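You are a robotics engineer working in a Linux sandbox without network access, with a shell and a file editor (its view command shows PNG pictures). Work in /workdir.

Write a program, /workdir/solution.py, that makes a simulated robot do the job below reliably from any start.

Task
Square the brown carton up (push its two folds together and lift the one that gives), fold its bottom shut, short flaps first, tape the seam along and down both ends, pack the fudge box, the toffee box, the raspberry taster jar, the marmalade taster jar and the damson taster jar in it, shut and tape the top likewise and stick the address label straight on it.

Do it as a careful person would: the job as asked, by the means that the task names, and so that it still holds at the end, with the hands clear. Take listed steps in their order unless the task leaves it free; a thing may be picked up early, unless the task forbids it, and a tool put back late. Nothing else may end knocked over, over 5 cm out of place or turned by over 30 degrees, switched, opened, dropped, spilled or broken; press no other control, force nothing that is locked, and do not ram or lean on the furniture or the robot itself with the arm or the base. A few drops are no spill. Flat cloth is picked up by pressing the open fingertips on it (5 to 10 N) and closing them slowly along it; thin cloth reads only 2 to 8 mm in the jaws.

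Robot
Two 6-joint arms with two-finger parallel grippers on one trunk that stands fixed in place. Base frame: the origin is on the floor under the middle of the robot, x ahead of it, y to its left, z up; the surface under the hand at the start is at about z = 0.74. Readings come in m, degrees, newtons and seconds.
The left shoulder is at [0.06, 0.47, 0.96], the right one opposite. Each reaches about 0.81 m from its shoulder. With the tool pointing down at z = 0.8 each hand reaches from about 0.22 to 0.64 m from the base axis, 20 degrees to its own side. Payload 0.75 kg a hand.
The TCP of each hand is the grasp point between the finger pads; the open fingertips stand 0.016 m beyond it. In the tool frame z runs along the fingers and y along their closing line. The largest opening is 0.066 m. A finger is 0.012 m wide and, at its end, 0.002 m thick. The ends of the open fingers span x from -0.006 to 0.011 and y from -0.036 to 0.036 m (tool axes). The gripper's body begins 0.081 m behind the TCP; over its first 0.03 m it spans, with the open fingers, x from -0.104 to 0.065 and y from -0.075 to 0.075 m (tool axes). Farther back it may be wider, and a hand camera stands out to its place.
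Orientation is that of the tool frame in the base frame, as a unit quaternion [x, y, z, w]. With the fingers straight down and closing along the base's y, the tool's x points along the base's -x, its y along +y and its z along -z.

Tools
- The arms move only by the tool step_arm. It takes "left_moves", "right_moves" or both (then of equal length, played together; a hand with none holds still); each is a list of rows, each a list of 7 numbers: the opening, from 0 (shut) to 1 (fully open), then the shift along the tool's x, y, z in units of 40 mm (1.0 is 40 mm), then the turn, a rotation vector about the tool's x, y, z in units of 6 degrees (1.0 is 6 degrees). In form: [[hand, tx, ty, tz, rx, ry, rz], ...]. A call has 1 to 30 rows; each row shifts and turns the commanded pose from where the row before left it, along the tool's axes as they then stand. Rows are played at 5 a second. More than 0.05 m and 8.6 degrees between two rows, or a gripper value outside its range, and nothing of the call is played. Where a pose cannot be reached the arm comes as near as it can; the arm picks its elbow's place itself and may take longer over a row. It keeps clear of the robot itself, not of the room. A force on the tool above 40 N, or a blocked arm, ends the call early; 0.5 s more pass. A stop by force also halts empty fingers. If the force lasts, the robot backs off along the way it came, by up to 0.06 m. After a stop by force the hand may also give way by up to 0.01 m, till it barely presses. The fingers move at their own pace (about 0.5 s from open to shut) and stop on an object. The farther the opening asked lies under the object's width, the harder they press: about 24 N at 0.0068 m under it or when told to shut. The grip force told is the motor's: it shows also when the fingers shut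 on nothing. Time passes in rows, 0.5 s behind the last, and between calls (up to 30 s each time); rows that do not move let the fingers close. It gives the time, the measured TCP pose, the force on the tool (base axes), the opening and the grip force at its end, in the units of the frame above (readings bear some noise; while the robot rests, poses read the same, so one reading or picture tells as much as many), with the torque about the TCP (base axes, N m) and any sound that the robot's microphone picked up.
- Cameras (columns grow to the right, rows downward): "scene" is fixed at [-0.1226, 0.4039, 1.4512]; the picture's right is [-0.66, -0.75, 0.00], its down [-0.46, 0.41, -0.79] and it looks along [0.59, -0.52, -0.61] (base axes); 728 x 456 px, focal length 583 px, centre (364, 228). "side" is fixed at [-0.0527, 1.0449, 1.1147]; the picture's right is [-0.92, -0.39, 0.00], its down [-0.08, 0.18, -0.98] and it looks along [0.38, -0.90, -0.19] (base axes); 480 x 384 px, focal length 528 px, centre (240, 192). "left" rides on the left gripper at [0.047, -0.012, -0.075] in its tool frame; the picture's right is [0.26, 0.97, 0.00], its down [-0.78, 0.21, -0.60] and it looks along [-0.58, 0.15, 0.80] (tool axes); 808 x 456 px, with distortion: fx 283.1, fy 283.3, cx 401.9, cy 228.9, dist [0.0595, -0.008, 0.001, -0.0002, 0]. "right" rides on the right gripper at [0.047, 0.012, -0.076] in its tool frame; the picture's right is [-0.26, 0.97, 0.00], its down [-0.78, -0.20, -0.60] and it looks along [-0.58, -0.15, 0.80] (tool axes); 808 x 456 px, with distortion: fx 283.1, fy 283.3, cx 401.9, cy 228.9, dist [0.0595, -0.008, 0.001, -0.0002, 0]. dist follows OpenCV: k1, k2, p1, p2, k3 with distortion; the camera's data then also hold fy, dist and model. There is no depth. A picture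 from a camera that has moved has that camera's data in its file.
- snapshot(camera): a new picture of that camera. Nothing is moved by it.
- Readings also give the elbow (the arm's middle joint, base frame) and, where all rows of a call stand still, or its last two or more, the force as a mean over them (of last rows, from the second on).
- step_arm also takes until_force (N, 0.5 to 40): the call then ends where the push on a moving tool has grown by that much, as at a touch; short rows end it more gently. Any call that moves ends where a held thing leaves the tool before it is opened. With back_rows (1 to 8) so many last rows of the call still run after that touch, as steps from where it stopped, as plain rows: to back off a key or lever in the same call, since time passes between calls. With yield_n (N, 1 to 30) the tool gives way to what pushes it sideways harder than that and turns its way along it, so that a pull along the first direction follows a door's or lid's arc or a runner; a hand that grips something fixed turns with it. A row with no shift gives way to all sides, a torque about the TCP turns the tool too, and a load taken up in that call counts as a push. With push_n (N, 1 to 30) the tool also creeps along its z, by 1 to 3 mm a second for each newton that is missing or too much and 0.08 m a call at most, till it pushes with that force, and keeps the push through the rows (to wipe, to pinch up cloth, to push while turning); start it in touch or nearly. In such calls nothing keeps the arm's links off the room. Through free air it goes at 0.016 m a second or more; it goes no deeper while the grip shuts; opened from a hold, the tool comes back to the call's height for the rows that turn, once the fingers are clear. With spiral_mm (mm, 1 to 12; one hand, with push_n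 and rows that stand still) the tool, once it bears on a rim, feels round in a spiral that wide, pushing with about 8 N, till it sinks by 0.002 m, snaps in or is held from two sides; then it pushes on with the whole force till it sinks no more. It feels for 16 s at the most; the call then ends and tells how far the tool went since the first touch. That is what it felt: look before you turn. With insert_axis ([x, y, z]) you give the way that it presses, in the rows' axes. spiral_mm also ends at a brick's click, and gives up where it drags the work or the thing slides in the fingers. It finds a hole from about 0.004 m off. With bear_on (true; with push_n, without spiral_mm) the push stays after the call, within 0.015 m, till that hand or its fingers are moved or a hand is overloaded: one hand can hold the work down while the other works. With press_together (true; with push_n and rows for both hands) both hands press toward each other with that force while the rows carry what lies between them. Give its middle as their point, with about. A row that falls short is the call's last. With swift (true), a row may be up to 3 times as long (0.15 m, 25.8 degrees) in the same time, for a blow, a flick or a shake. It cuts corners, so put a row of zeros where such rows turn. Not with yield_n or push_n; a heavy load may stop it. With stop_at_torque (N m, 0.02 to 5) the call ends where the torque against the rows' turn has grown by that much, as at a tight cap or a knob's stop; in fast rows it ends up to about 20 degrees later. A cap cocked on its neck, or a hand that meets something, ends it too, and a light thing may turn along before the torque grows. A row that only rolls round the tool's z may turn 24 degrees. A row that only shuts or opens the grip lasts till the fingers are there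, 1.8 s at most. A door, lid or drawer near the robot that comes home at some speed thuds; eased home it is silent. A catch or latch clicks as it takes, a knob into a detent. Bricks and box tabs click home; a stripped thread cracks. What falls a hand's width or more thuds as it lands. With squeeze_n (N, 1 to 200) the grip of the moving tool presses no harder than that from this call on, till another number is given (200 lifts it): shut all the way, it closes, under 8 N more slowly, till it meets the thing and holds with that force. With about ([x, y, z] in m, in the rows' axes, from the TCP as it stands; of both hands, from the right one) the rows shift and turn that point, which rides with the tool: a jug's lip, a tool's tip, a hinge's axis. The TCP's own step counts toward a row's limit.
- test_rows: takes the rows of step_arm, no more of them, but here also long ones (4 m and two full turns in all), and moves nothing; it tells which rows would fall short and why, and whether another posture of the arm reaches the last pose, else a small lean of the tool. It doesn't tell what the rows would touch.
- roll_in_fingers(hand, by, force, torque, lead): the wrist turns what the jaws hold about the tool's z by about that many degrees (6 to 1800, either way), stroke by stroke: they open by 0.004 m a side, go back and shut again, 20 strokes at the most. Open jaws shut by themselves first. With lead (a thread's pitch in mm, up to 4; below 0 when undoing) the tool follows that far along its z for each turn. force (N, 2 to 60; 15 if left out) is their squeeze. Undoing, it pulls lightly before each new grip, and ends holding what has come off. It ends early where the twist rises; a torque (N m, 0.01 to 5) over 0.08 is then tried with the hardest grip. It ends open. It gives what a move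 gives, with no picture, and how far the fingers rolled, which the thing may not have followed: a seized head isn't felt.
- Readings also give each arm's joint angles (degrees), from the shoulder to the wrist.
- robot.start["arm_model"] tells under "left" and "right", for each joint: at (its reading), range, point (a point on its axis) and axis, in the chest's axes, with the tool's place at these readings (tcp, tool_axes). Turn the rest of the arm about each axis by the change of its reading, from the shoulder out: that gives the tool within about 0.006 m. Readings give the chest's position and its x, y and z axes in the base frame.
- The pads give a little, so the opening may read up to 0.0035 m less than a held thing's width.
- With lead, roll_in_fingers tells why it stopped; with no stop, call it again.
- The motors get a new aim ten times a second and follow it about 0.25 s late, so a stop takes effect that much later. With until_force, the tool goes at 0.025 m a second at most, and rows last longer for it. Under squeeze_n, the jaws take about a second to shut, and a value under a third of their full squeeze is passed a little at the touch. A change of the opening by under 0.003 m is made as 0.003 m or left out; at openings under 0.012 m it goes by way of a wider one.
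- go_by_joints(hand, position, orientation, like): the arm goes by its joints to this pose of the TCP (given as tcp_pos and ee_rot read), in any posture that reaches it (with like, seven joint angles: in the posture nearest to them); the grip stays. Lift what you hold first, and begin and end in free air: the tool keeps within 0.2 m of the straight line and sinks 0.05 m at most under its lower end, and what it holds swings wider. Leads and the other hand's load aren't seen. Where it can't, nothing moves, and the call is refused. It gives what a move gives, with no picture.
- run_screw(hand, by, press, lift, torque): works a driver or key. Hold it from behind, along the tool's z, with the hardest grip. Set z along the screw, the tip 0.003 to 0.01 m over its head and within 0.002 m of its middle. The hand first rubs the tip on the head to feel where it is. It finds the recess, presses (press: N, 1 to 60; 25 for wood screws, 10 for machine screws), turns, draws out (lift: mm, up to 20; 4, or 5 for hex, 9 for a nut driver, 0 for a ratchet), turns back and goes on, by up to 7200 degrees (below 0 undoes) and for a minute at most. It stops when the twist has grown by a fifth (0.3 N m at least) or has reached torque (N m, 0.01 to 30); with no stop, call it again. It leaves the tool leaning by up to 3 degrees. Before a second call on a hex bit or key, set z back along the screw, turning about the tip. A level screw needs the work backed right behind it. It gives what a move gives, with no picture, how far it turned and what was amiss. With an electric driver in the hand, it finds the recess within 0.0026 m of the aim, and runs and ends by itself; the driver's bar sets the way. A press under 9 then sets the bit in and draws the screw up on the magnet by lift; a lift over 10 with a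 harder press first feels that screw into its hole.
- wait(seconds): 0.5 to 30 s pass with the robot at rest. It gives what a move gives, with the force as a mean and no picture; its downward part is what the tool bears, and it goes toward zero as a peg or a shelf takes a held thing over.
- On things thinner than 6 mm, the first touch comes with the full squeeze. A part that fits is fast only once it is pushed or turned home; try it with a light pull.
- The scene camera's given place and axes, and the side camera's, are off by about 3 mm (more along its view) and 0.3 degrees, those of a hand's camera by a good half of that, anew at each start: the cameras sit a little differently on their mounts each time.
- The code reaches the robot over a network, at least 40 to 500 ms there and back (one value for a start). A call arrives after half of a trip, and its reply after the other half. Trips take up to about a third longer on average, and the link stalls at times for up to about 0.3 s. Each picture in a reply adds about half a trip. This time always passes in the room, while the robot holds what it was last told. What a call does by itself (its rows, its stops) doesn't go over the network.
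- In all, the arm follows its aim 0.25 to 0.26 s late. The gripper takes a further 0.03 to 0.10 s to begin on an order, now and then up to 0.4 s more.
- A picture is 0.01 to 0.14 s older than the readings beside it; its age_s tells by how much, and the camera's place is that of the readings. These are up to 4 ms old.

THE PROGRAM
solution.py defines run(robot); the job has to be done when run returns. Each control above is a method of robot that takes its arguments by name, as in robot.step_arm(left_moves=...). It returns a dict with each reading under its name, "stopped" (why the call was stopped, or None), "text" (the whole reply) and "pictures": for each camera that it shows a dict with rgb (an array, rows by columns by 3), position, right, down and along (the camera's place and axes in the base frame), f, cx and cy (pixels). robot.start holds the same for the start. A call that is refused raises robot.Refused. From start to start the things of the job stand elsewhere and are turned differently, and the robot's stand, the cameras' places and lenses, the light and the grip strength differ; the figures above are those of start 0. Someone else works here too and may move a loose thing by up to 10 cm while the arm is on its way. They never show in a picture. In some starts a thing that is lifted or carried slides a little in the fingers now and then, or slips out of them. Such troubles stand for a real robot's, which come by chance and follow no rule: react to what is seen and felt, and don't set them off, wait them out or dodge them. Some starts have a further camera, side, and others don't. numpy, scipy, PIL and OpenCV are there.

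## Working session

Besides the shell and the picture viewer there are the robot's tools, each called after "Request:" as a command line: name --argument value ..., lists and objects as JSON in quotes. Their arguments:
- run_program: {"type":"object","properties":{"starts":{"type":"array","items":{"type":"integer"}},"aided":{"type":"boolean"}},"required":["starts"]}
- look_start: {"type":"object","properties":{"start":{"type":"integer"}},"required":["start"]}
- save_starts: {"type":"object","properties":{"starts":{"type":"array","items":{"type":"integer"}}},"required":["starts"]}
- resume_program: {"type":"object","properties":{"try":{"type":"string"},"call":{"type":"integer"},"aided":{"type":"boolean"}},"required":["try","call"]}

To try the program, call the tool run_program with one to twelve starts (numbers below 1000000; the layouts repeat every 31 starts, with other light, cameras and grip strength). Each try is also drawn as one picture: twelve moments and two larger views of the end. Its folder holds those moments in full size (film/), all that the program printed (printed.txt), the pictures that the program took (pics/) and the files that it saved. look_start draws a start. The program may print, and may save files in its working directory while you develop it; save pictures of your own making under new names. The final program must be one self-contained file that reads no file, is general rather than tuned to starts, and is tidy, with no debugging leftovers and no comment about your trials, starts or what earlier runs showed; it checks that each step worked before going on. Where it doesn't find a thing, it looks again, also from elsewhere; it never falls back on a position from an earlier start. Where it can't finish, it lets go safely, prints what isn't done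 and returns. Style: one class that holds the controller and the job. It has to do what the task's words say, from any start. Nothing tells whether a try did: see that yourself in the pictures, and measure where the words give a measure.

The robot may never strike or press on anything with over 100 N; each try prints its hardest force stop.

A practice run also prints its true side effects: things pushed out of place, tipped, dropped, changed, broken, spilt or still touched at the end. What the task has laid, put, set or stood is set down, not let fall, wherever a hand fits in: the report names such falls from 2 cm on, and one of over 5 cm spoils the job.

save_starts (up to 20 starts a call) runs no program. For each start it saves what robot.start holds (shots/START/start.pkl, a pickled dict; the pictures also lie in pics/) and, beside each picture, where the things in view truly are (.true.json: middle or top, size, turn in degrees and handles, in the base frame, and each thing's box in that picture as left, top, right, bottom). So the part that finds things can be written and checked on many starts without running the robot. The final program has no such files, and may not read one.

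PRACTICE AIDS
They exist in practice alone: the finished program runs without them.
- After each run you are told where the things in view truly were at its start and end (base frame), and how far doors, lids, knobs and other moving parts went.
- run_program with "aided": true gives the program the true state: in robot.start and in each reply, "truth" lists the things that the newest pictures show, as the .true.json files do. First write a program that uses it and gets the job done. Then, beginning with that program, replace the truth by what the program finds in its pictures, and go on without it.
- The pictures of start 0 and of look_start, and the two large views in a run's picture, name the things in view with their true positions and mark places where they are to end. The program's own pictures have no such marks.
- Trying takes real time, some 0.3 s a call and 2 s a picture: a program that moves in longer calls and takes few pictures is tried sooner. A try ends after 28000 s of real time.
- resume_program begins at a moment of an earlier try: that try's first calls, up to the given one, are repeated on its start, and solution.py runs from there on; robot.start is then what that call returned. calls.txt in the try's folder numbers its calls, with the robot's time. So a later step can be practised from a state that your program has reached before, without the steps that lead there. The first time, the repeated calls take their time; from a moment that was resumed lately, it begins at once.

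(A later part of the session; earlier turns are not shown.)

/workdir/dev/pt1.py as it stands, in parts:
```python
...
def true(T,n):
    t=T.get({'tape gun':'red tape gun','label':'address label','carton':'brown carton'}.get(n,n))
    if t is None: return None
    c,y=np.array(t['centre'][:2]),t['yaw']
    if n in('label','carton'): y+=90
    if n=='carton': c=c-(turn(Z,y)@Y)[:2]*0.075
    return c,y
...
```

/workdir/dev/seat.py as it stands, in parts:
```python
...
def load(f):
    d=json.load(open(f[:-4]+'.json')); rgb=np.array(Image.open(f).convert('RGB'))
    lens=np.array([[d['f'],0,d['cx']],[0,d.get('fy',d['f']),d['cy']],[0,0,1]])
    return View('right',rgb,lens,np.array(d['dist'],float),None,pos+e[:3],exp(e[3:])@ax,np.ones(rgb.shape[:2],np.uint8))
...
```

View /workdir/runs/071_start6/film.png

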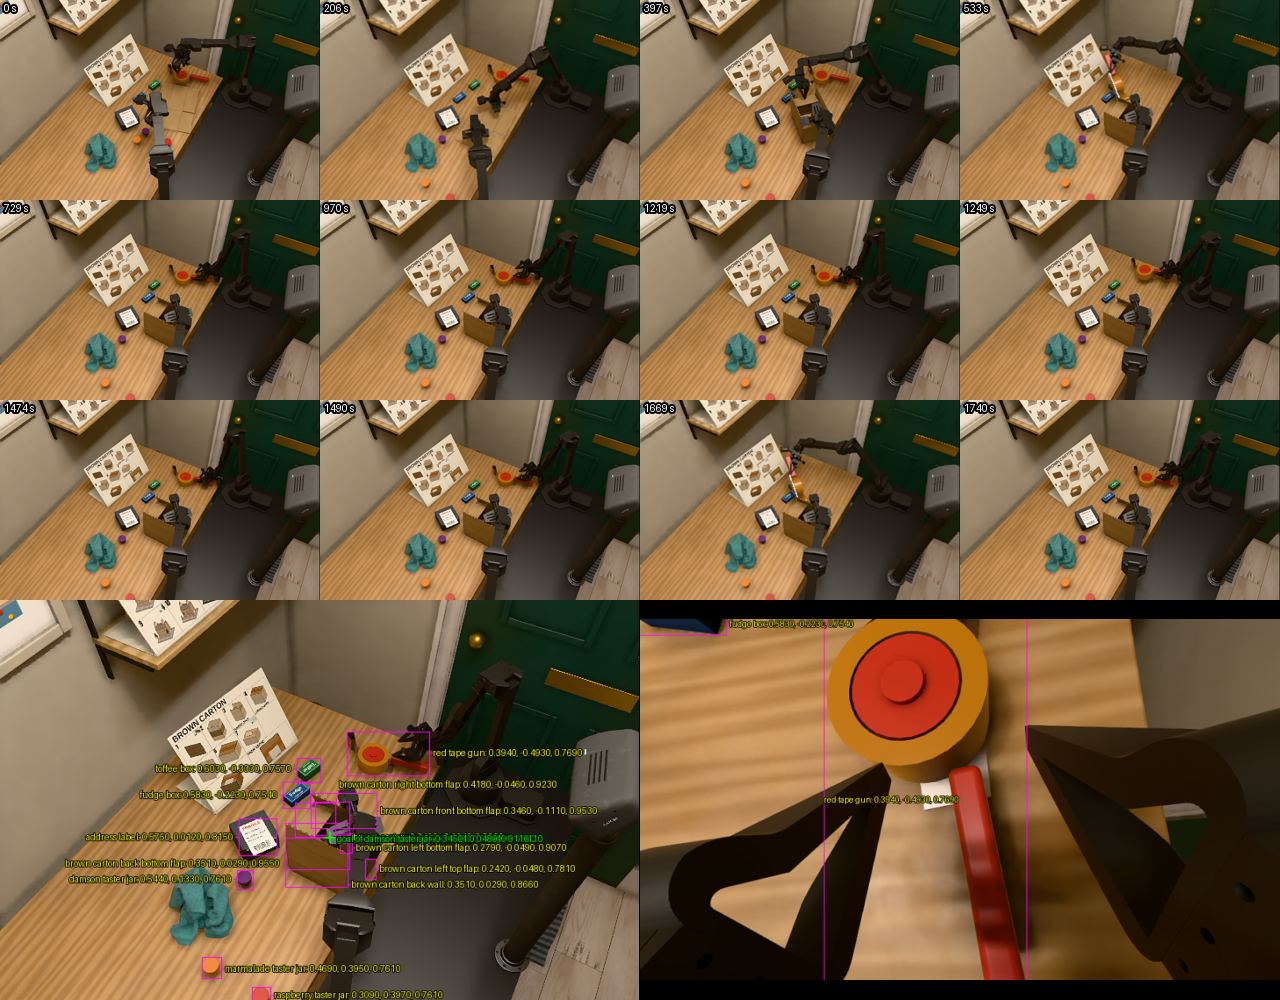

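```bash
cd /workdir && for r in 066_start0 071_start12 071_start20; do echo $r; grep -E "short2|handed over|pinched|creased|taken over|near shut|at far|^[0-9]+ [0-9]+s shut " runs/$r/log.txt | cut -d' ' -f3- | cut -c1-170; done; echo 068; grep -E "short2|handed over|pinched|creased|taken over|near shut|at far|^[0-9]+ [0-9]+s shut " runs/068_start0/log.txt | cut -d' ' -f3- | cut -c1-170;  sed -n '/def tool/,$p' src/e_carton.py
```

```text
066_start0
short2 l[305,-50,885] b[7,-1,2] r[415,-144,885] b[-3,6,3] | bb=-2 lb=137 w=88 rb=133 w=88 c[309,-154,866] y-40 t90 
handed over l[258,-6,968] b[0,1,2] r[364,-83,891] b[-1,1,7] | bb=-2 fb=-2 lb=106 w=87 rb=101 w=87 c[312,-156,866] y-41 t90 
pinched l[254,-109,967] b[2,0,1] w2.6 r[363,-83,889] b[0,1,9] | bb=-2 fb=-1 lb=108 w=87 rb=102 w=87 c[312,-157,866] y-41 t90 
creased l[277,-80,953] b[4,1,0] w2.6 r[364,-83,889] b[-1,1,9] | bb=-2 bt=2 fb=45 lb=108 w=87 rb=102 w=87 c[310,-155,866] y-42 t90 
taken over l[281,-79,952] b[0,-1,0] w2.6 r[353,-130,963] b[-4,-1,-1] | bb=-2 fb=46 lb=89 w=87 rb=84 w=87 c[314,-153,866] y-41 t90 
near shut l[236,-39,970] b[0,-1,-3] w13.3 r[361,-121,918] b[1,5,4] | bb=-1 fb=90 ft=5 lb=90 w=87 rb=90 w=87 c[310,-157,866] y-40 t90 
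at far l[353,-13,971] b[2,0,4] r[361,-121,918] b[1,6,4] | bb=-1 fb=90 ft=5 lb=90 w=87 rb=90 w=87 c[310,-157,866] y-40 t90 
shut l[314,-60,923] b[3,0,-1] r[367,-172,992] b[-1,0,0] | bb=90 fb=90 lb=90 w=88 rb=90 w=88 c[309,-159,866] y-40 t90 
071_start12
short2 l[310,-49,884] b[6,-2,3] r[421,-143,886] b[-3,7,1] | bb=-1 fb=-1 lb=137 w=88 rb=132 w=88 c[318,-155,866] y-40 t90 
handed over l[262,-2,969] b[0,-2,1] r[368,-79,895] b[0,-2,4] | bb=-1 fb=-1 lb=105 w=87 rb=96 w=87 c[320,-156,866] y-40 t90 
pinched l[260,-108,969] b[1,0,0] w2.4 r[368,-81,891] b[0,0,8] | bb=-1 lb=109 w=87 rb=99 w=87 c[319,-157,866] y-41 t90 
creased l[282,-79,953] b[4,1,0] w2.4 r[367,-80,891] b[1,-1,8] | bb=-1 bt=2 fb=46 lb=109 w=87 rb=99 w=87 c[318,-155,866] y-42 t90 
taken over l[288,-77,954] b[-2,-1,-2] w2.4 r[359,-131,962] b[-5,1,0] | bb=-1 fb=46 lb=89 w=87 rb=84 w=87 c[325,-152,868] y-40 t90 
near shut l[240,-39,969] b[0,-1,-1] w13.2 r[366,-134,895] b[2,19,27] | bb=-1 fb=24 lb=88 w=87 rb=78 w=87 c[363,-114,866] y-34 t90 
at far l[360,-11,971] b[0,-1,4] r[365,-134,893] b[2,20,29] | bb=-1 fb=24 lb=88 w=87 rb=78 w=87 c[363,-114,866] y-34 t90 
shut l[304,-60,917] b[17,1,4] r[373,-173,992] b[-1,2,0] | fb=20 lb=96 w=87 rb=75 w=87 c[353,-129,866] y1 t90 
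071_start20
short2 l[313,-46,884] b[5,-3,3] r[427,-144,886] b[-8,8,1] | bb=-2 lb=134 w=88 rb=138 w=88 c[314,-157,866] y-41 t90 
handed over l[264,-1,971] b[-1,-2,-1] r[371,-80,893] b[-2,0,5] | bb=-2 bt=1 fb=-1 lb=105 w=87 rb=104 w=87 c[315,-157,866] y-41 t90 
pinched l[261,-108,968] b[2,1,0] w2.4 r[371,-81,891] b[-2,1,8] | bb=-2 lb=108 w=88 rb=106 w=88 c[315,-157,868] y-42 t90 
creased l[284,-79,951] b[4,1,1] w2.4 r[370,-81,890] b[-1,1,9] | bb=-2 fb=46 lb=108 w=87 rb=106 w=87 c[314,-155,867] y-42 t90 
taken over l[291,-76,954] b[-3,-1,-1] w2.4 r[362,-129,963] b[-6,0,-1] | bb=-2 fb=46 lb=89 w=87 rb=84 w=87 c[322,-153,870] y-41 t91 
near shut l[244,-37,973] b[-2,-2,-5] w13.3 r[369,-132,893] b[0,19,29] | fb=23 lb=88 w=87 rb=77 w=87 c[362,-120,866] y-26 t90 
at far l[361,-12,969] b[0,1,6] r[367,-133,891] b[2,19,31] | bb=-1 fb=23 lb=88 w=87 rb=77 w=87 c[362,-119,867] y-26 t90 
shut l[308,-57,915] b[15,0,7] r[376,-172,994] b[-2,2,-2] | fb=21 lb=95 w=87 rb=76 w=87 c[354,-133,866] y-2 t90 
068
short2 l[301,-49,812] b[8,0,1] r[418,-132,810] b[-2,4,3] | bb=90 lb=90 lt=134 w=88 rb=90 rt=133 w=88 c[404,-26,792] y-37 t90 
handed over l[252,-4,894] b[1,-4,2] r[360,-74,820] b[3,-3,5] | bb=90 bt=-1 fb=90 lt=102 w=88 rt=103 c[404,-26,792] y-37 t90 
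pinched l[258,-110,893] b[0,-1,1] w2.6 r[360,-75,817] b[3,-2,7] | bb=90 fb=90 lb=90 lt=105 rt=105 c[404,-26,792] y-37 t90 
creased l[272,-87,886] b[1,-3,3] w2.6 r[360,-74,817] b[4,-2,7] | bb=90 bt=30 fb=90 lb=90 lt=105 rt=105 c[404,-25,792] y-37 t90 
taken over l[272,-86,887] b[2,-3,2] w2.6 r[347,-137,902] b[-4,-3,-3] | bt=29 lb=90 lt=81 w=88 rt=88 w=88 c[404,-24,792] y-37 t90 
near shut l[225,-51,904] b[0,-3,-1] w13.7 r[364,-117,844] b[1,8,4] | bb=90 bt=90 lt=90 rb=90 rt=90 w=88 c[404,-23,792] y-37 t90 
at far l[351,-6,895] b[-1,-2,6] r[364,-118,844] b[1,8,4] | bb=90 bt=90 lt=90 rb=90 rt=90 w=88 c[404,-23,792] y-37 t90 
shut l[314,-52,849] b[1,-5,-1] r[371,-169,916] b[2,3,2] | bt=90 fb=90 ft=90 lb=90 lt=90 w=88 rt=90 c[404,-24,792] y-37 t90 
    def tool(self, tilt_across, tilt_along, heading):
        """Tool axes in the carton's frame: pointing down, turned by the heading, then leant toward +x and +y."""
        lean = np.radians([-tilt_along, tilt_across, 0])
        return turn(Z, self.yaw) @ exp(lean) @ turn(Z, heading) @ frame(-Z, x=-X)

    def on_flap(self, flap, angle, radius, aside=0.0):
        """A point on the outer face of a flap that is folded in by the angle, and the face's normal."""
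        out, half, sunk = FLAPS[flap]
        along, normal = Z * cos(angle) - out * sin(angle), out * cos(angle) + Z * sin(angle)
        point = out * half - Z * sunk + along * radius + normal * BOARD + np.abs(np.cross(Z, out)) * aside
        return self.rim + turn(Z, self.yaw) @ point, turn(Z, self.yaw) @ normal

    def push_aim(self, flap, angle, radius, aside, R, grip, force=0.0):
        """The foremost corner of the fingertips on a flap, with their middle at that radius."""
        point, normal = self.on_flap(flap, angle, radius, aside)
        corners = np.array([[x, y * (grip * SPAN / 2 + 0.002), 0] for x in (-0.007, 0.007) for y in (-1, 1)]) @ R.T
        return Aim(point - R @ [0.003, 0, TIP] - normal * (corners @ normal).min(), R, grip, -force * normal)

    def pull_aim(self, flap, angle, radius, aside, R, force=0.0):
        """Open fingers astride a flap, the tip of the outer one on it."""
        point, normal = self.on_flap(flap, angle, radius, aside)
        outer = np.sign(R[:, 1] @ turn(Z, self.yaw) @ FLAPS[flap][0])
        return Aim(point - R @ [0.003, outer * SPAN / 2, TIP], R, 1.0, -force * normal)

    def pinch_aim(self, flap, angle, radius, aside, R, grip, push=(0, 0, 0)):
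        """Fingers on both faces of a flap and turned with it; R is for the upright flap."""
        point, normal = self.on_flap(flap, angle, radius, aside)
        R = turn(np.cross(turn(Z, self.yaw) @ FLAPS[flap][0], Z), angle) @ R
        return Aim(point - normal * BOARD / 2 - R @ [0.003, 0, TIP], R, grip, push)

    def sweep(self, speed, poses, **more):
        """Both hands through a list of aims for the two."""
        return self.move(speed, **{h: [pose[h] for pose in poses] for h in HANDS}, **more)

    def way(self, along, across, up):
        return turn(Z, self.yaw) @ [across, along, up]
```

```bash
cd /workdir && python3 - <<'E'
import json,glob,pickle
seen={}
for i in range(31):
    for f in glob.glob(f'shots/{i}/pics/*.true.json'):
        d=json.load(open(f)); d=d if isinstance(d,list) else d.get('things',d)
        for t in d:
            if 'gun' in t['name']: seen[i]=(t['size'],t['centre'],t['yaw'],t.get('handles'))
for k,v in seen.items(): print(k,v)
E
cat src/a_world.py
```

```text
3 ([0.307, 0.125, 0.058], [0.437, -0.407, 0.769], 9.0, [[0.347, -0.438, 0.769]])
6 ([0.307, 0.125, 0.058], [0.437, -0.499, 0.769], 13.0, [[0.349, -0.537, 0.769]])
8 ([0.307, 0.125, 0.058], [0.496, -0.433, 0.769], 1.0, [[0.403, -0.452, 0.769]])
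21 ([0.307, 0.125, 0.058], [0.463, -0.351, 0.769], 5.0, [[0.372, -0.377, 0.769]])


def slab(x, y, z):
    """An upright block with the given extents."""
    low, high = np.array([x, y, z], float).T
    return Block((low + high) / 2, np.eye(3), (high - low) / 2)


def moved(block, place, yaw, margin=0.0):
    R = turn(Z, yaw)
    return Block(np.r_[place[:2], 0] + R @ block.centre, R @ block.R, block.half + margin)


def raised(model, by):
    return model._replace(blocks=[block._replace(centre=block.centre + Z * by) for block in model.blocks],
                          rings=[(x, y, z + by, radius) for x, y, z, radius in model.rings], spots=np.add(model.spots, Z * by))


def jar_model(colour):
    top, radius = TABLE + JAR.size[2], JAR.size[0] / 2
    return Model((), [(0, 0, top, radius)], [(0.013 * cos(a), 0.013 * sin(a), top) for a in range(0, 360, 60)], colour, 0.17)


def box_model(size, colour):
    x, y, top = size[0] / 2, size[1] / 2, TABLE + size[2]
    spots = [(a * (x - 0.008), b * (y - 0.006), top) for a in np.linspace(-1, 1, 5) for b in (-1, 1)]
    return Model([slab((-x, x), (-y, y), (TABLE, top))], (), spots, colour, 0.15)


def gun_model():
    """Its handle, the roll with its hub, and the roller."""
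    x, y, top = 0.0323, 0.0088, TABLE + 0.0537
    spots = [(a, -0.0165, TABLE + 0.0425) for a in np.linspace(-0.14, -0.04, 6)]
    spots += [(x + 0.026 * cos(a), y + 0.026 * sin(a), top) for a in range(0, 360, 60)]
    rings = [(x, y, top, 0.0536), (x, y, top, 0.0362), (0.1366, -0.0522, top + 0.001, 0.0105)]
    return Model([slab((-0.156, -0.0275), (-0.0268, -0.0062), (TABLE + 0.036, TABLE + 0.0425))], rings, spots, RED, 0.14)


def gun_in_hand(seat):
    """The gun's axes and origin in the tool frame.

    Its seat is how far it has twisted about the edge of the fingertips and drooped further, in degrees, and slid, in mm."""
    twist, tilt = turn(X, seat[0]), GUN_TILT + GUN_DROOP + seat[1]
    R = frame([sin(tilt), 0, -cos(tilt)], x=X).T
    return twist @ R, Z * TIP / 2 - twist @ (R @ (HANDLE + seat[2:] / 1000) + Z * TIP / 2)


def label_model(height):
    x, y = np.array(LABEL) / 2
    spots = [(a, b, height) for a in np.linspace(-0.045, 0.045, 5) for b in (-0.033, 0.033)]
    return Model([slab((-x, x), (-y, y), (height - 0.0005, height))], (), spots, WHITE, 0.17)


def flat_model():
    """The flat carton's upper walls, a short and a long one, with their flaps."""
    half, blocks = (LENGTH + WIDTH) / 2, []
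    for (a, b), top, flap, slot in (((half - WIDTH, half), 0.009, FLAP - 0.004, 0.003), ((-half, half - WIDTH), 0.012, FLAP, 0.001)):
        blocks.append(slab((-DEPTH / 2, DEPTH / 2), (a, b), (TABLE, TABLE + top)))
        blocks += [slab(sorted((s * DEPTH / 2, s * (DEPTH / 2 + flap))), (a + slot, b - slot), (TABLE, TABLE + top)) for s in (-1, 1)]
    spots = [(x, y, TABLE + 0.012) for x in np.linspace(-0.11, 0.11, 4) for y in np.linspace(-0.16, 0.16, 5)]
    return Model(blocks, (), spots, BROWN)


def tube_model(opened):
    """The carton lying on a long wall, with its short walls raised by so many degrees; its place is that of the upper wall."""
    up, reach = np.array([0, -cos(opened), sin(opened)]), DEPTH / 2 + FLAP
    foot = np.array([0, WIDTH * cos(opened), TABLE + BOARD / 2])
    walls = [Block(foot + up * k * (WIDTH + BOARD), np.eye(3), np.array([reach, LENGTH / 2, BOARD / 2])) for k in (0, 1)]
    walls += [Block(foot + up * (WIDTH + BOARD) / 2 + Y * s * (LENGTH + BOARD) / 2, np.column_stack([X, up, np.cross(X, up)]),
                    np.array([reach - 0.004, WIDTH / 2, BOARD / 2])) for s in (-1, 1)]
    return Model(walls)


def carton_model(rim, flaps):
    """The standing carton: four walls, then its upper flaps, each folded in by its angle."""
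    walls, leaves = [], []
    for name, (out, half, sunk) in FLAPS.items():
        side, width = np.cross(Z, out), (LENGTH + WIDTH) / 2 - half
        walls.append(Block(out * (half + BOARD / 2) + Z * (rim - sunk + TABLE) / 2, np.column_stack([out, side, Z]),
                           np.array([BOARD / 2, width + BOARD / 2, (rim - sunk - TABLE) / 2])))
        R = turn(-side, flaps[name]) @ walls[-1].R
        leaves.append(Block(out * (half + BOARD / 2) + Z * (rim - sunk) + R[:, 2] * FLAP / 2, R, np.array([BOARD / 2, width - 0.002, FLAP / 2])))
    return Model(walls + leaves)


RED, BROWN, WHITE = Colour(4, 12, (0.35, 2), 0.2), Colour(34, 12, (0.2, 0.72), 0.3), Colour(0, 180, (-1, 0.22), 0.55)
MODELS = {'fudge box': box_model(GOODS['fudge box'].size, Colour(214, 16, (0.24, 2), 0.15)),
          'toffee box': box_model(GOODS['toffee box'].size, Colour(135, 30, (0.24, 2), 0.15)),
          'raspberry taster jar': jar_model(RED),
          'marmalade taster jar': jar_model(Colour(27, 9, (0.59, 2), 0.4)),
          'damson taster jar': jar_model(Colour(290, 30, (0.2, 2), 0.15)),
          'tape gun': gun_model(), 'label': label_model(FEEDER), 'carton': flat_model()}

# The room that each thing takes up, and how far it may be turned at the start.
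BULK = {name: [slab(*np.outer(good.size[:2], [-0.5, 0.5]), (TABLE, TABLE + good.size[2]))] for name, good in GOODS.items()}
BULK['tape gun'] = [slab((-0.153, -0.02), (-0.03, -0.004), (TABLE, TABLE + 0.044)),
                    slab((0.06, 0.153), (-0.063, -0.015), (TABLE, TABLE + 0.058)),
                    *(moved(slab((-0.053, 0.053), (-0.022, 0.022), (TABLE, TABLE + 0.056)), (0.034, 0.0085), yaw) for yaw in range(0, 180, 45))]
BULK['label'] = [slab((-0.057, 0.0), (-0.038, 0.038), (FEEDER - 0.003, FEEDER)), slab((-0.03, 0.095), (-0.057, 0.057), (TABLE, FEEDER))]
BULK['carton'] = [slab((-0.127, 0.127), (-0.18, 0.18), (TABLE, TABLE + 0.012))]
TURNS = {name: 0 if GOODS.get(name) is JAR else 90 if name in GOODS else 45 for name in MODELS}
FLARED = {'left': 0, 'right': 0, 'far': -50, 'near': -50}
UPRIGHT, UPSIDE_DOWN = TABLE + DEPTH + 0.002, TABLE + DEPTH + FLAP      # the height of the carton's rim

TUBE_GRIP = TABLE + 0.092       # the height at which it is clamped while it lies on a wall

# The part of the table that is searched, as points a centimetre apart.
GRID = np.stack(np.meshgrid(np.arange(0.19, 0.85, 0.01), np.arange(-0.7, 0.7, 0.01), TABLE, indexing='ij'), -1)[:, :, 0]
```

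```bash
cd /workdir
cat src/a_vision.py src/c_look.py
```

```text
def camera_axes(data):
    return Rotation.from_matrix(np.column_stack([data['right'], data['down'], data['along']])).as_matrix()


def project(view, points):
    """Pixel and depth of each point."""
    local = (points - view.position) @ view.axes
    xy = np.clip(local[..., :2] / np.maximum(local[..., 2:], 1e-3), -50, 50)
    square = np.minimum((xy * xy).sum(-1, keepdims=True), 3.0)
    k1, k2, p1, p2, _ = view.distortion
    xy = xy * (1 + square * (k1 + k2 * square) + 2 * (xy @ [p2, p1])[..., None]) + square * [p2, p1]
    return xy * np.diag(view.lens)[:2] + view.lens[:2, 2], local[..., 2]


def match_features(views):
    """For features seen in two views: the two views' numbers, and the rays in each camera's own frame."""
    sift, found = cv2.SIFT_create(1200, contrastThreshold=0.012), []
    for view in views:
        keys, marks = sift.detectAndCompute(cv2.cvtColor(view.rgb, cv2.COLOR_RGB2GRAY), view.clear)
        xy = cv2.undistortPoints(cv2.KeyPoint_convert(keys)[:, None], view.lens, view.distortion)[:, 0]
        found.append((xy, np.sqrt(marks / marks.sum(1, keepdims=True))))
    rows = []
    for (i, (a, marks)), (j, (b, others)) in itertools.combinations(enumerate(found), 2):
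        pairs = np.array([[*a[m.queryIdx], 1, *b[m.trainIdx], 1, i, j] for m, n in cv2.BFMatcher().knnMatch(marks, others, k=2)
                          if m.distance < 0.72 * n.distance])
        if len(pairs) >= 12:
            agree = cv2.findEssentialMat(pairs[:, 0:2], pairs[:, 3:5], np.eye(3), cv2.RANSAC, 0.999, 0.004)[1]
            if agree is not None and agree.sum() >= 10:
                rows += list(pairs[agree[:, 0] > 0][::1 + agree.sum() // 80])
    rows = np.array(rows).reshape(-1, 8)
    rays = [ray / np.linalg.norm(ray, axis=1, keepdims=True) for ray in (rows[:, 0:3], rows[:, 3:6])]
    return rows[:, 6].astype(int), rows[:, 7].astype(int), rays


def features(view, colour):
    """For each pixel: the way an edge runs (as cosine and sine of twice its angle), whether it has the colour, and 1.

    All four are zero where an arm is in the way."""
    rgb = cv2.GaussianBlur(view.rgb.astype(np.float32), (0, 0), 0.8)
    image = np.log(rgb + 15)
    image = 2.5 * image - 1.5 * image.mean(2, keepdims=True)
    gx, gy = (cv2.Sobel(image, -1, dx, 1 - dx, scale=1 / 8) for dx in (1, 0))
    strength = (gx * gx + gy * gy).sum(2) + EDGE ** 2
    tinted = np.zeros_like(strength)
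    if colour:
        hue, saturation, value = cv2.split(cv2.cvtColor(rgb / 255, cv2.COLOR_RGB2HSV))
        tinted = np.clip(np.minimum(saturation - colour.saturation[0], colour.saturation[1] - saturation) / 0.12 + 0.5, 0, 1)
        tinted *= (np.abs((hue - colour.hue + 180) % 360 - 180) <= colour.tolerance) & (value > colour.value)
    layers = [(gy * gy - gx * gx).sum(2) / strength, -2 * (gx * gy).sum(2) / strength, tinted, np.ones_like(tinted)]
    return np.dstack(layers) * view.clear[..., None]


def softened(image, size):
    """Features for a search in steps of so many pixels. Only edges count that stand out from the grain round them."""
    soft = cv2.GaussianBlur(image, (0, 0), max(0.8, 0.6 * size))
    grain = cv2.blur(soft[..., :2], (15 + 2 * round(2 * size),) * 2)
    return np.dstack([(soft[..., :2] - grain * soft[..., 3:]) * max(1, size / 5), soft[..., 2:]])


def samples(model, pitch):
    """Points on a model's edges with the way that the edge runs, then its coloured spots, which have none."""
    rows = [np.c_[np.reshape(model.spots, (-1, 3)), np.zeros((len(model.spots), 3))]]
    for block, axis in itertools.product(model.blocks, range(3)):
        count = round(2 * block.half[axis] / pitch - 0.2)
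        ticks = [(2 * np.arange(count) + 1) / max(count, 1) - 1 if k == axis else (-1, 1) for k in range(3)]
        points = block.centre + (np.stack(np.meshgrid(*ticks), -1).reshape(-1, 3) * block.half) @ block.R.T
        rows.append(np.c_[points, np.tile(block.R[:, axis], (len(points), 1))])
    for x, y, z, radius in model.rings:
        rows.append([[x + radius * cos(a), y + radius * sin(a), z, -sin(a), cos(a), 0]
                     for a in np.linspace(0, 360, max(12, round(6 * radius / pitch)), endpoint=False)])
    return np.hsplit(np.vstack(rows), 2)


def in_sight(points, eye, blocks):
    seen = np.ones(len(points), bool)
    for block in blocks:
        start, end = (points - block.centre) @ block.R, (eye - block.centre) @ block.R
        with np.errstate(divide='ignore', invalid='ignore'):
            cuts = (np.array([-1, 1])[:, None, None] * (block.half - 0.0002) - start) / (end - start)
        seen &= np.maximum(cuts.min(0).max(1), 0) > np.minimum(cuts.max(0).min(1), 1)
    return seen


def placed(points, poses, shift=1):
    """The points at each pose (x, y, yaw in radians)."""
    x, y, yaw = poses.T[:, :, None].astype(np.float32)
    c, s, (px, py, pz) = np.cos(yaw), np.sin(yaw), points.T.astype(np.float32)
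    return np.stack([c * px - s * py + x * shift, s * px + c * py + y * shift, pz + 0 * x], -1)


def support(view, image, model, points, ways, poses):
    """How well the picture bears out each point at each pose, and whether it shows that point at all."""
    x, y, yaw = np.median(poses, axis=0)
    seen = in_sight(points, spin(2, -yaw) @ (view.position - [x, y, 0]), model.blocks)
    result = np.zeros((2, len(poses), len(points)), np.float32)
    if seen.any():
        world = placed(points[seen], poses)
        pixels, depth = project(view, world)
        run = project(view, world + 0.002 * placed(ways[seen], poses, 0))[0] - pixels
        u, v = np.moveaxis(run / (np.linalg.norm(run, axis=-1, keepdims=True) + 1e-6), -1, 0)
        found = cv2.remap(image, pixels.astype(np.float32), None, cv2.INTER_LINEAR) * (depth > 0.03)[..., None]
        along = found[..., 0] * (u * u - v * v) + found[..., 1] * 2 * u * v
        result[:, :, seen] = np.where(ways[seen].any(1), along, found[..., 2]), found[..., 3]
    return result


def fit(views, model, guess, spread, step=0.012):
    """The pose (x, y, yaw) within the spread of a guess at which a model lies best on the pictures' edges and colours."""
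    images = [features(view, model.colour) for view in views]
    points, ways = samples(model, 0.01)
    scale = np.array([1, 1, 1 / np.sqrt((points[:, :2] ** 2).sum(1).mean())]) * (np.array(spread) > 0)
    guess, spread = (np.array([x, y, math.radians(yaw)]) for x, y, yaw in (guess, spread))

    def grid(about, counts):
        return about + np.array(list(itertools.product(*(range(-n, n + 1) for n in counts)))) * scale * step

    def rate(poses, doubt):
        """Mean support of the edges and of the spots; the less is shown, the less it counts."""
        borne, shown = sum(support(v, image, model, points, ways, poses) for v, image in zip(views, blurred)) @ parts
        return borne / (shown + doubt), shown
    groups, keep = [grid(guess, np.ceil(spread / (scale * step + 1e-9)).astype(int))], 20
    while True:
        points, ways = samples(model, max(0.008, 1.5 * step))
        parts = np.column_stack([part / max(1, part.sum()) for part in (ways.any(1), ~ways.any(1))])
        sizes = [v.lens[0, 0] * step / np.linalg.norm(v.position - [*np.median(groups[0], axis=0)[:2], TABLE]) for v in views]
        blurred, found = [softened(image, size) for image, size in zip(images, sizes)], []
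        for poses in groups:
            scores = np.concatenate([rate(part, 1)[0] @ [2, 1] for part in np.array_split(poses, 1 + len(poses) // 2000)])
            for _ in range(keep if len(groups) == 1 else 1):
                best = poses[scores.argmax()]
                found.append((scores.max(), best))
                scores[(np.abs(poses - best) <= 2.1 * scale * step).all(1)] = -np.inf
        found.sort(key=lambda pair: -pair[0])
        if step < 0.0005:
            break
        step, keep = step / 2, max(1, keep * 3 // 5)
        groups = [grid(pose, 2 * (scale > 0)) for _, pose in found[:keep]]
    best = found[0][1]
    ((edges, tint),), ((shown, _),) = rate(best[None], 0.01)
    return Fit(best[:2], math.degrees(best[2]), edges, tint, shown)


def refine(views, model, placing, values, sizes, doubt=0.0):
    """The values, near those given, by which `placing` lays a model best on the pictures' edges; and its support.

    It makes a rotation and a shift of them. They are doubted as they grow."""
    points, ways = samples(model._replace(spots=()), 0.004)
    images = [features(view, None) for view in views]

    def cost(x, blurred):
        R, shift = placing(x)
        local = [view._replace(position=R.T @ (view.position - shift), axes=R.T @ view.axes) for view in views]
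        borne, shown = sum(support(v, image, model, points, ways, np.zeros((1, 3))) for v, image in zip(local, blurred)).sum((1, 2))
        return np.sum(doubt * x * x) - borne / (shown + 10)
    for size in sizes:
        simplex = values + np.eye(len(values) + 1, len(values), -1) * math.sqrt(size)
        best = minimize(cost, values, ([softened(image, size) for image in images],), 'Nelder-Mead',
                        options=dict(initial_simplex=simplex, xatol=0.1, fatol=0.001))
        values = best.x
    return values, -best.fun


def believed(found, model):
    return found.shown > 0.4 and found.edges > model.least and (found.tint > 0.3 or not model.colour)


def likeliest(views, make, values, found):
    """The value for which the model made of it, lying as found, is best borne out by the pictures."""
    images, pose = [softened(features(v, None), 3) for v in views], np.r_[found.place, math.radians(found.yaw)]

    def score(value):
        model = make(value)
        points, ways = samples(model, 0.008)
        borne, shown = sum(support(v, image, model, points, ways, pose[None]) for v, image in zip(views, images)).sum((1, 2))
        return borne - 0.1 * shown
    return max(values, key=score)


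def top_view(views, points):
    """The colour at each of an array of points, as most pictures have it: hue, saturation and value."""
    layers = []
    for view in views:
        pixels, depth = project(view, points)
        shown = cv2.remap(view.clear, pixels.astype(np.float32), None, cv2.INTER_NEAREST) * (depth > 0.03) > 0
        layers.append(np.ma.array(cv2.remap(view.rgb, pixels.astype(np.float32), None, cv2.INTER_LINEAR), mask=np.dstack([~shown] * 3)))
    return cv2.split(cv2.cvtColor(np.ma.median(np.ma.stack(layers), axis=0).filled(0).astype(np.float32) / 255, cv2.COLOR_RGB2HSV))

    # ---------------------------------------------------------------- looking

    def look(self, camera):
        """A new picture, with the arms masked out."""
        data = self.robot.snapshot(camera=camera)['pictures'][camera]
        lens = np.array([[data['f'], 0, data['cx']], [0, data.get('fy', data['f']), data['cy']], [0, 0, 1]])
        place = np.array(data['position']), camera_axes(data)
        if camera in HANDS:
            position, axes = self.mount[camera]
            R = place[1] @ axes.T
            place = inverse(camera, place[0] - R @ position, R)
            place = self.joints(camera) if place is None else place
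        view = View(camera, data['rgb'], lens, np.array(data.get('dist', np.zeros(5)), float), place,
                    *self.camera_pose(camera, place), None)
        return view._replace(clear=self.unhidden(view))

    def camera_pose(self, camera, place):
        """A camera's true position and axes, from its given place or from its arm's joint readings."""
        error = self.mount_error[camera]
        if camera not in HANDS:
            return place[0] + error[:3] + self.rise, exp(error[3:]) @ place[1]
        (p, R), (position, axes) = forward(camera, place + self.offset[camera]), self.mount[camera]
        return p + R @ (position + error[:3]) + self.rise, R @ exp(error[3:]) @ axes

    def unhidden(self, view):
        """The pixels that no arm covers."""
        clear = np.ones(view.rgb.shape[:2], np.uint8)
        for hand in HANDS:
            (p, R), joints = self.pose(hand), linkage(hand, self.joints(hand) + self.offset[hand])[2]
            parts = [p + part @ R.T for part in finger_shapes(self.width(hand)) + [self.load[hand]]]
            if hand != view.camera:
                cube = shell(*[(-0.04, 0.04)] * 3, 1)
                parts += [p + part @ R.T for part in HAND_PARTS]
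                parts += [np.vstack([a + (b - a) * t + cube for t in np.linspace(0, 1, 6)])
                          for a, b in ((joints[1], joints[2]), (joints[2], joints[3]))]
            for part in parts:
                pixels, depth = project(view, part)
                if (depth > 0.01).sum() > 2:
                    cv2.fillConvexPoly(clear, cv2.convexHull(pixels[depth > 0.01].astype(np.int32)), 0)
        return cv2.erode(clear, np.ones((15, 15), np.uint8))

    def pictures(self, *cameras):
        """Lets the arms come to rest first."""
        self.follow({h: [self.aim[h]] for h in HANDS if h in cameras})
        return [self.look(camera) for camera in cameras]

    def survey(self, swing):
        """Pictures of the table from many postures; they also tell the errors of the arms' readings."""
        views = []
        for posture in np.radians(np.add(SURVEY, [swing, 0, 0, 0, 0, 2 * swing])):
            self.travel(**{h: Aim(*forward(h, posture + self.offset[h]), 1.0) for h in HANDS})
            views += self.pictures(*HANDS)
        return views + [self.look('scene')]

    def calibrate(self, views):
        """Finds the joint offsets and camera mounts with which the rays to matched features meet."""
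        first, second, rays = match_features(views)
        if len(first) < 300:
            raise Mishap('the cameras show too little to calibrate the arms')

        def misses(x):
            for h, values in zip(HANDS, x[:24].reshape(2, 12)):
                self.offset[h], self.mount_error[h] = values[:6] * JOINT_ERROR, values[6:] * MOUNT_ERROR
            self.mount_error['scene'] = x[24:] * MOUNT_ERROR * 1.7
            positions, axes = map(np.array, zip(*(self.camera_pose(v.camera, v.place) for v in views)))
            a, b = (np.einsum('nij,nj->ni', axes[index], ray) for index, ray in zip((first, second), rays))
            u, w = (np.cross(positions[second] - positions[first], ray) for ray in (a, b))
            return np.r_[(u * b).sum(1) / np.sqrt((u * u + w * w).sum(1)) * 283, x * 0.5]
        x = np.zeros(30)
        for pixels in (10, 3, 1, 0.5):
            x = least_squares(misses, x, loss='cauchy', f_scale=pixels, max_nfev=12).x
        if np.median(np.abs(misses(x))) > 0.6:
            raise Mishap('the pictures do not agree with the arms')
        self.aim = {h: Aim(*self.pose(h), 1.0) for h in HANDS}
        return [v._replace(**dict(zip(('position', 'axes'), self.camera_pose(v.camera, v.place)))) for v in views]

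    def study(self):
        """Calibrates the arms and finds the things; it looks again from other postures where that fails."""
        self.blocks['unknown'] = [slab((0.25, 0.75), (-0.6, 0.6), (TABLE, 0.86)), slab((0.69, 1), (-0.7, 0.7), (TABLE, 1.1))]
        views = self.calibrate(self.survey(self.random.uniform(-8, 0) if self.offset['left'].any() else 0))
        for name, model in MODELS.items():
            found = fit(views, model, (0.47, 0, 0), (0.25, 0.55, TURNS[name]), 0.022 if name == 'carton' else 0.016)
            self.check(believed(found, model), f'the {name} is nowhere to be seen')
            self.record(name, found.place, found.yaw)
        self.map_table(views)
        self.find_level(views)
        del self.blocks['unknown']

    def find_level(self, views):
        """How high the things seem to stand tells how high the arms truly do."""
        heights = []
        for name in (*GOODS, 'label'):
            place, yaw = self.places[name]
            shift, _ = refine(views, MODELS[name], lambda x: (turn(Z, yaw), np.r_[place, 0] + x / 1000), np.zeros(3), (4, 1))
            heights.append(shift[2] / 1000)
        self.rise = self.rise - Z * np.clip(np.mean(sorted(heights)[1:-1]), -0.007, 0.007)
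        self.aim = {h: Aim(*self.pose(h), 1.0) for h in HANDS}
        self.debug('rise', np.round(heights, 4) * 1000)

    def map_table(self, views):
        """Notes how much bare table there is round each point of the grid, and where the leaflet stands."""
        hue, saturation, value = colours = top_view(views, GRID)
        usual = [np.median(channel) for channel in colours]
        bare = (np.abs(hue - usual[0]) < 8) & (np.abs(saturation - usual[1]) < 0.13) & (value > 0.55 * usual[2])
        bare |= gap(GRID.reshape(-1, 3), [self.blocks[name][0] for name in GOODS]).reshape(bare.shape) < 0.04
        self.room = cv2.distanceTransform(np.pad(cv2.medianBlur(bare.astype(np.uint8), 3), 1), cv2.DIST_L2, 5)[1:-1, 1:-1] * 0.01
        white = (saturation < 0.22) & (value > 0.75 * usual[2]) & (GRID[..., 0] > 0.6)
        count, patches = cv2.connectedComponents(cv2.morphologyEx(white.astype(np.uint8), cv2.MORPH_OPEN, np.ones((3, 3))))
        if count > 1:
            patch = patches == 1 + np.bincount(patches.ravel())[1:].argmax()
            foot = GRID[patch.argmax(0), np.arange(patch.shape[1])][patch.any(0)]
            foot = foot[foot[:, 0] < np.percentile(foot[:, 0], 30) + 0.04]
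            slope, _, _, _ = theilslopes(foot[:, 0], foot[:, 1])
            y = (foot[0, 1] + foot[-1, 1]) / 2
            self.record_leaflet((np.percentile(foot[:, 0] - slope * (foot[:, 1] - y), 30) - 0.005, y), -math.degrees(slope), np.ptp(foot[:, 1]))

    def record_leaflet(self, foot, yaw, width):
        """It leans back from its foot."""
        R, half = turn(Y, 16), np.array([0.05, width / 2, 0.16])
        self.blocks['leaflet'] = [moved(Block(Z * TABLE + R @ (half * [1, 0, 1]), R, half), foot, yaw)]

    def record(self, name, place, yaw):
        self.places[name] = np.array(place[:2]), yaw
        self.blocks[name] = [moved(block._replace(centre=block.centre + Z * self.underlay(name, place)), place, yaw) for block in BULK[name]]

    def on_flat(self, places, margin=0.0):
        """Which of the places lie on the carton while it is flat."""
        if self.opened or 'carton' not in self.places:
            return False
        place, yaw = self.places['carton']
        return (np.abs((places - place) @ turn(Z, yaw)[:2, :2]) < BULK['carton'][0].half[:2] - margin).all(-1)

    def underlay(self, name, place):
        return 0.011 if name in GOODS and self.on_flat(place) else 0.0

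    def record_carton(self, rim, yaw, **flaps):
        self.rim, self.yaw, self.flaps = np.array(rim), yaw, {**self.flaps, **flaps}
        self.blocks['carton'] = [moved(block, rim, yaw, 0.004) for block in carton_model(rim[2], self.flaps).blocks]

    def view_aims(self, hands, target, bearing, distance):
        """Clear postures near the present ones in which each hand's camera sees the target between the fingers."""
        aims, other = {}, None
        for hand in hands:
            sight, here = frame([-0.34, 0.09 * SIDE[hand], 0.94], x=X), self.solve(hand, self.aim[hand])
            out, options = unit((target - shoulder(hand)) * [1, 1, 0]), []
            for aside, slope, roll in itertools.product((0, -25, 25), (52, 66), range(0, 360, 30)):
                look = turn(Z, bearing + aside) @ out * cos(slope) - Z * sin(slope)
                R = turn(look, roll) @ frame(look, x=Z) @ sight.T
                aim = Aim(target - look * distance - R @ self.mount[hand][0], R, 1.0)
                q = inverse(hand, aim.p, R)
                clear = self.clearance(hand, q, other=other) if leeway(q) > 4 else 0
                if clear > 0.01:
                    options.append((min(clear / 0.04, 1) - 0.1 * np.linalg.norm(q - here) - (abs(aside) + slope) / 200, aim, q))
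            if options:
                _, aims[hand], other = max(options, key=lambda option: option[0])
        return aims

    def find(self, name, model, target, yaw, turns, hands, from_here=False):
        """Looks for a thing near where it was, from one side after another; gives its fit and the pictures."""
        for bearing in (None,) * from_here + (0, 40, -40):
            if bearing is not None:
                aims = self.view_aims(hands, target, bearing, 0.3 if name in GOODS else 0.34)
                if not aims:
                    continue
                self.travel(**aims)
            views, reach = self.pictures(*hands, 'scene'), 0.11 if not bearing else 0.22
            found = fit(views, model, (*target[:2], yaw), (reach, reach, turns))
            if believed(found, model) and fit(views[:-1], model, (*found.place, found.yaw), (0, 0, 0), 0).shown > 0.2:
                return found, views
        raise Mishap(f'the {name} is nowhere to be seen')

    def locate(self, name, *hands, from_here=False):
        """Finds a thing again; tells how far it is from where it was."""
        place, yaw = self.places[name]
        target = np.r_[place, self.blocks[name][0].centre[2]]
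        found, _ = self.find(name, raised(MODELS[name], self.underlay(name, place)), target, yaw if name not in GOODS else 0, TURNS[name], hands, from_here)
        self.record(name, found.place, found.yaw)
        return np.linalg.norm(found.place - place)

    def locate_carton(self, *flaps):
        """Finds the standing carton again, and the angles of the flaps named."""
        height = self.rim[2]
        found, views = self.find('carton', carton_model(height, self.flaps), self.rim - Z * 0.02, self.yaw, 20, HANDS)
        for flap in flaps:
            self.flaps[flap] = likeliest(views, lambda angle: carton_model(height, {**self.flaps, flap: angle}), range(-75, 96, 5), found)
        if flaps:
            found = fit(views, carton_model(height, self.flaps), (*found.place, found.yaw), (0.006, 0.006, 3), 0.004)
        self.record_carton(np.r_[found.place, height], found.yaw)
```

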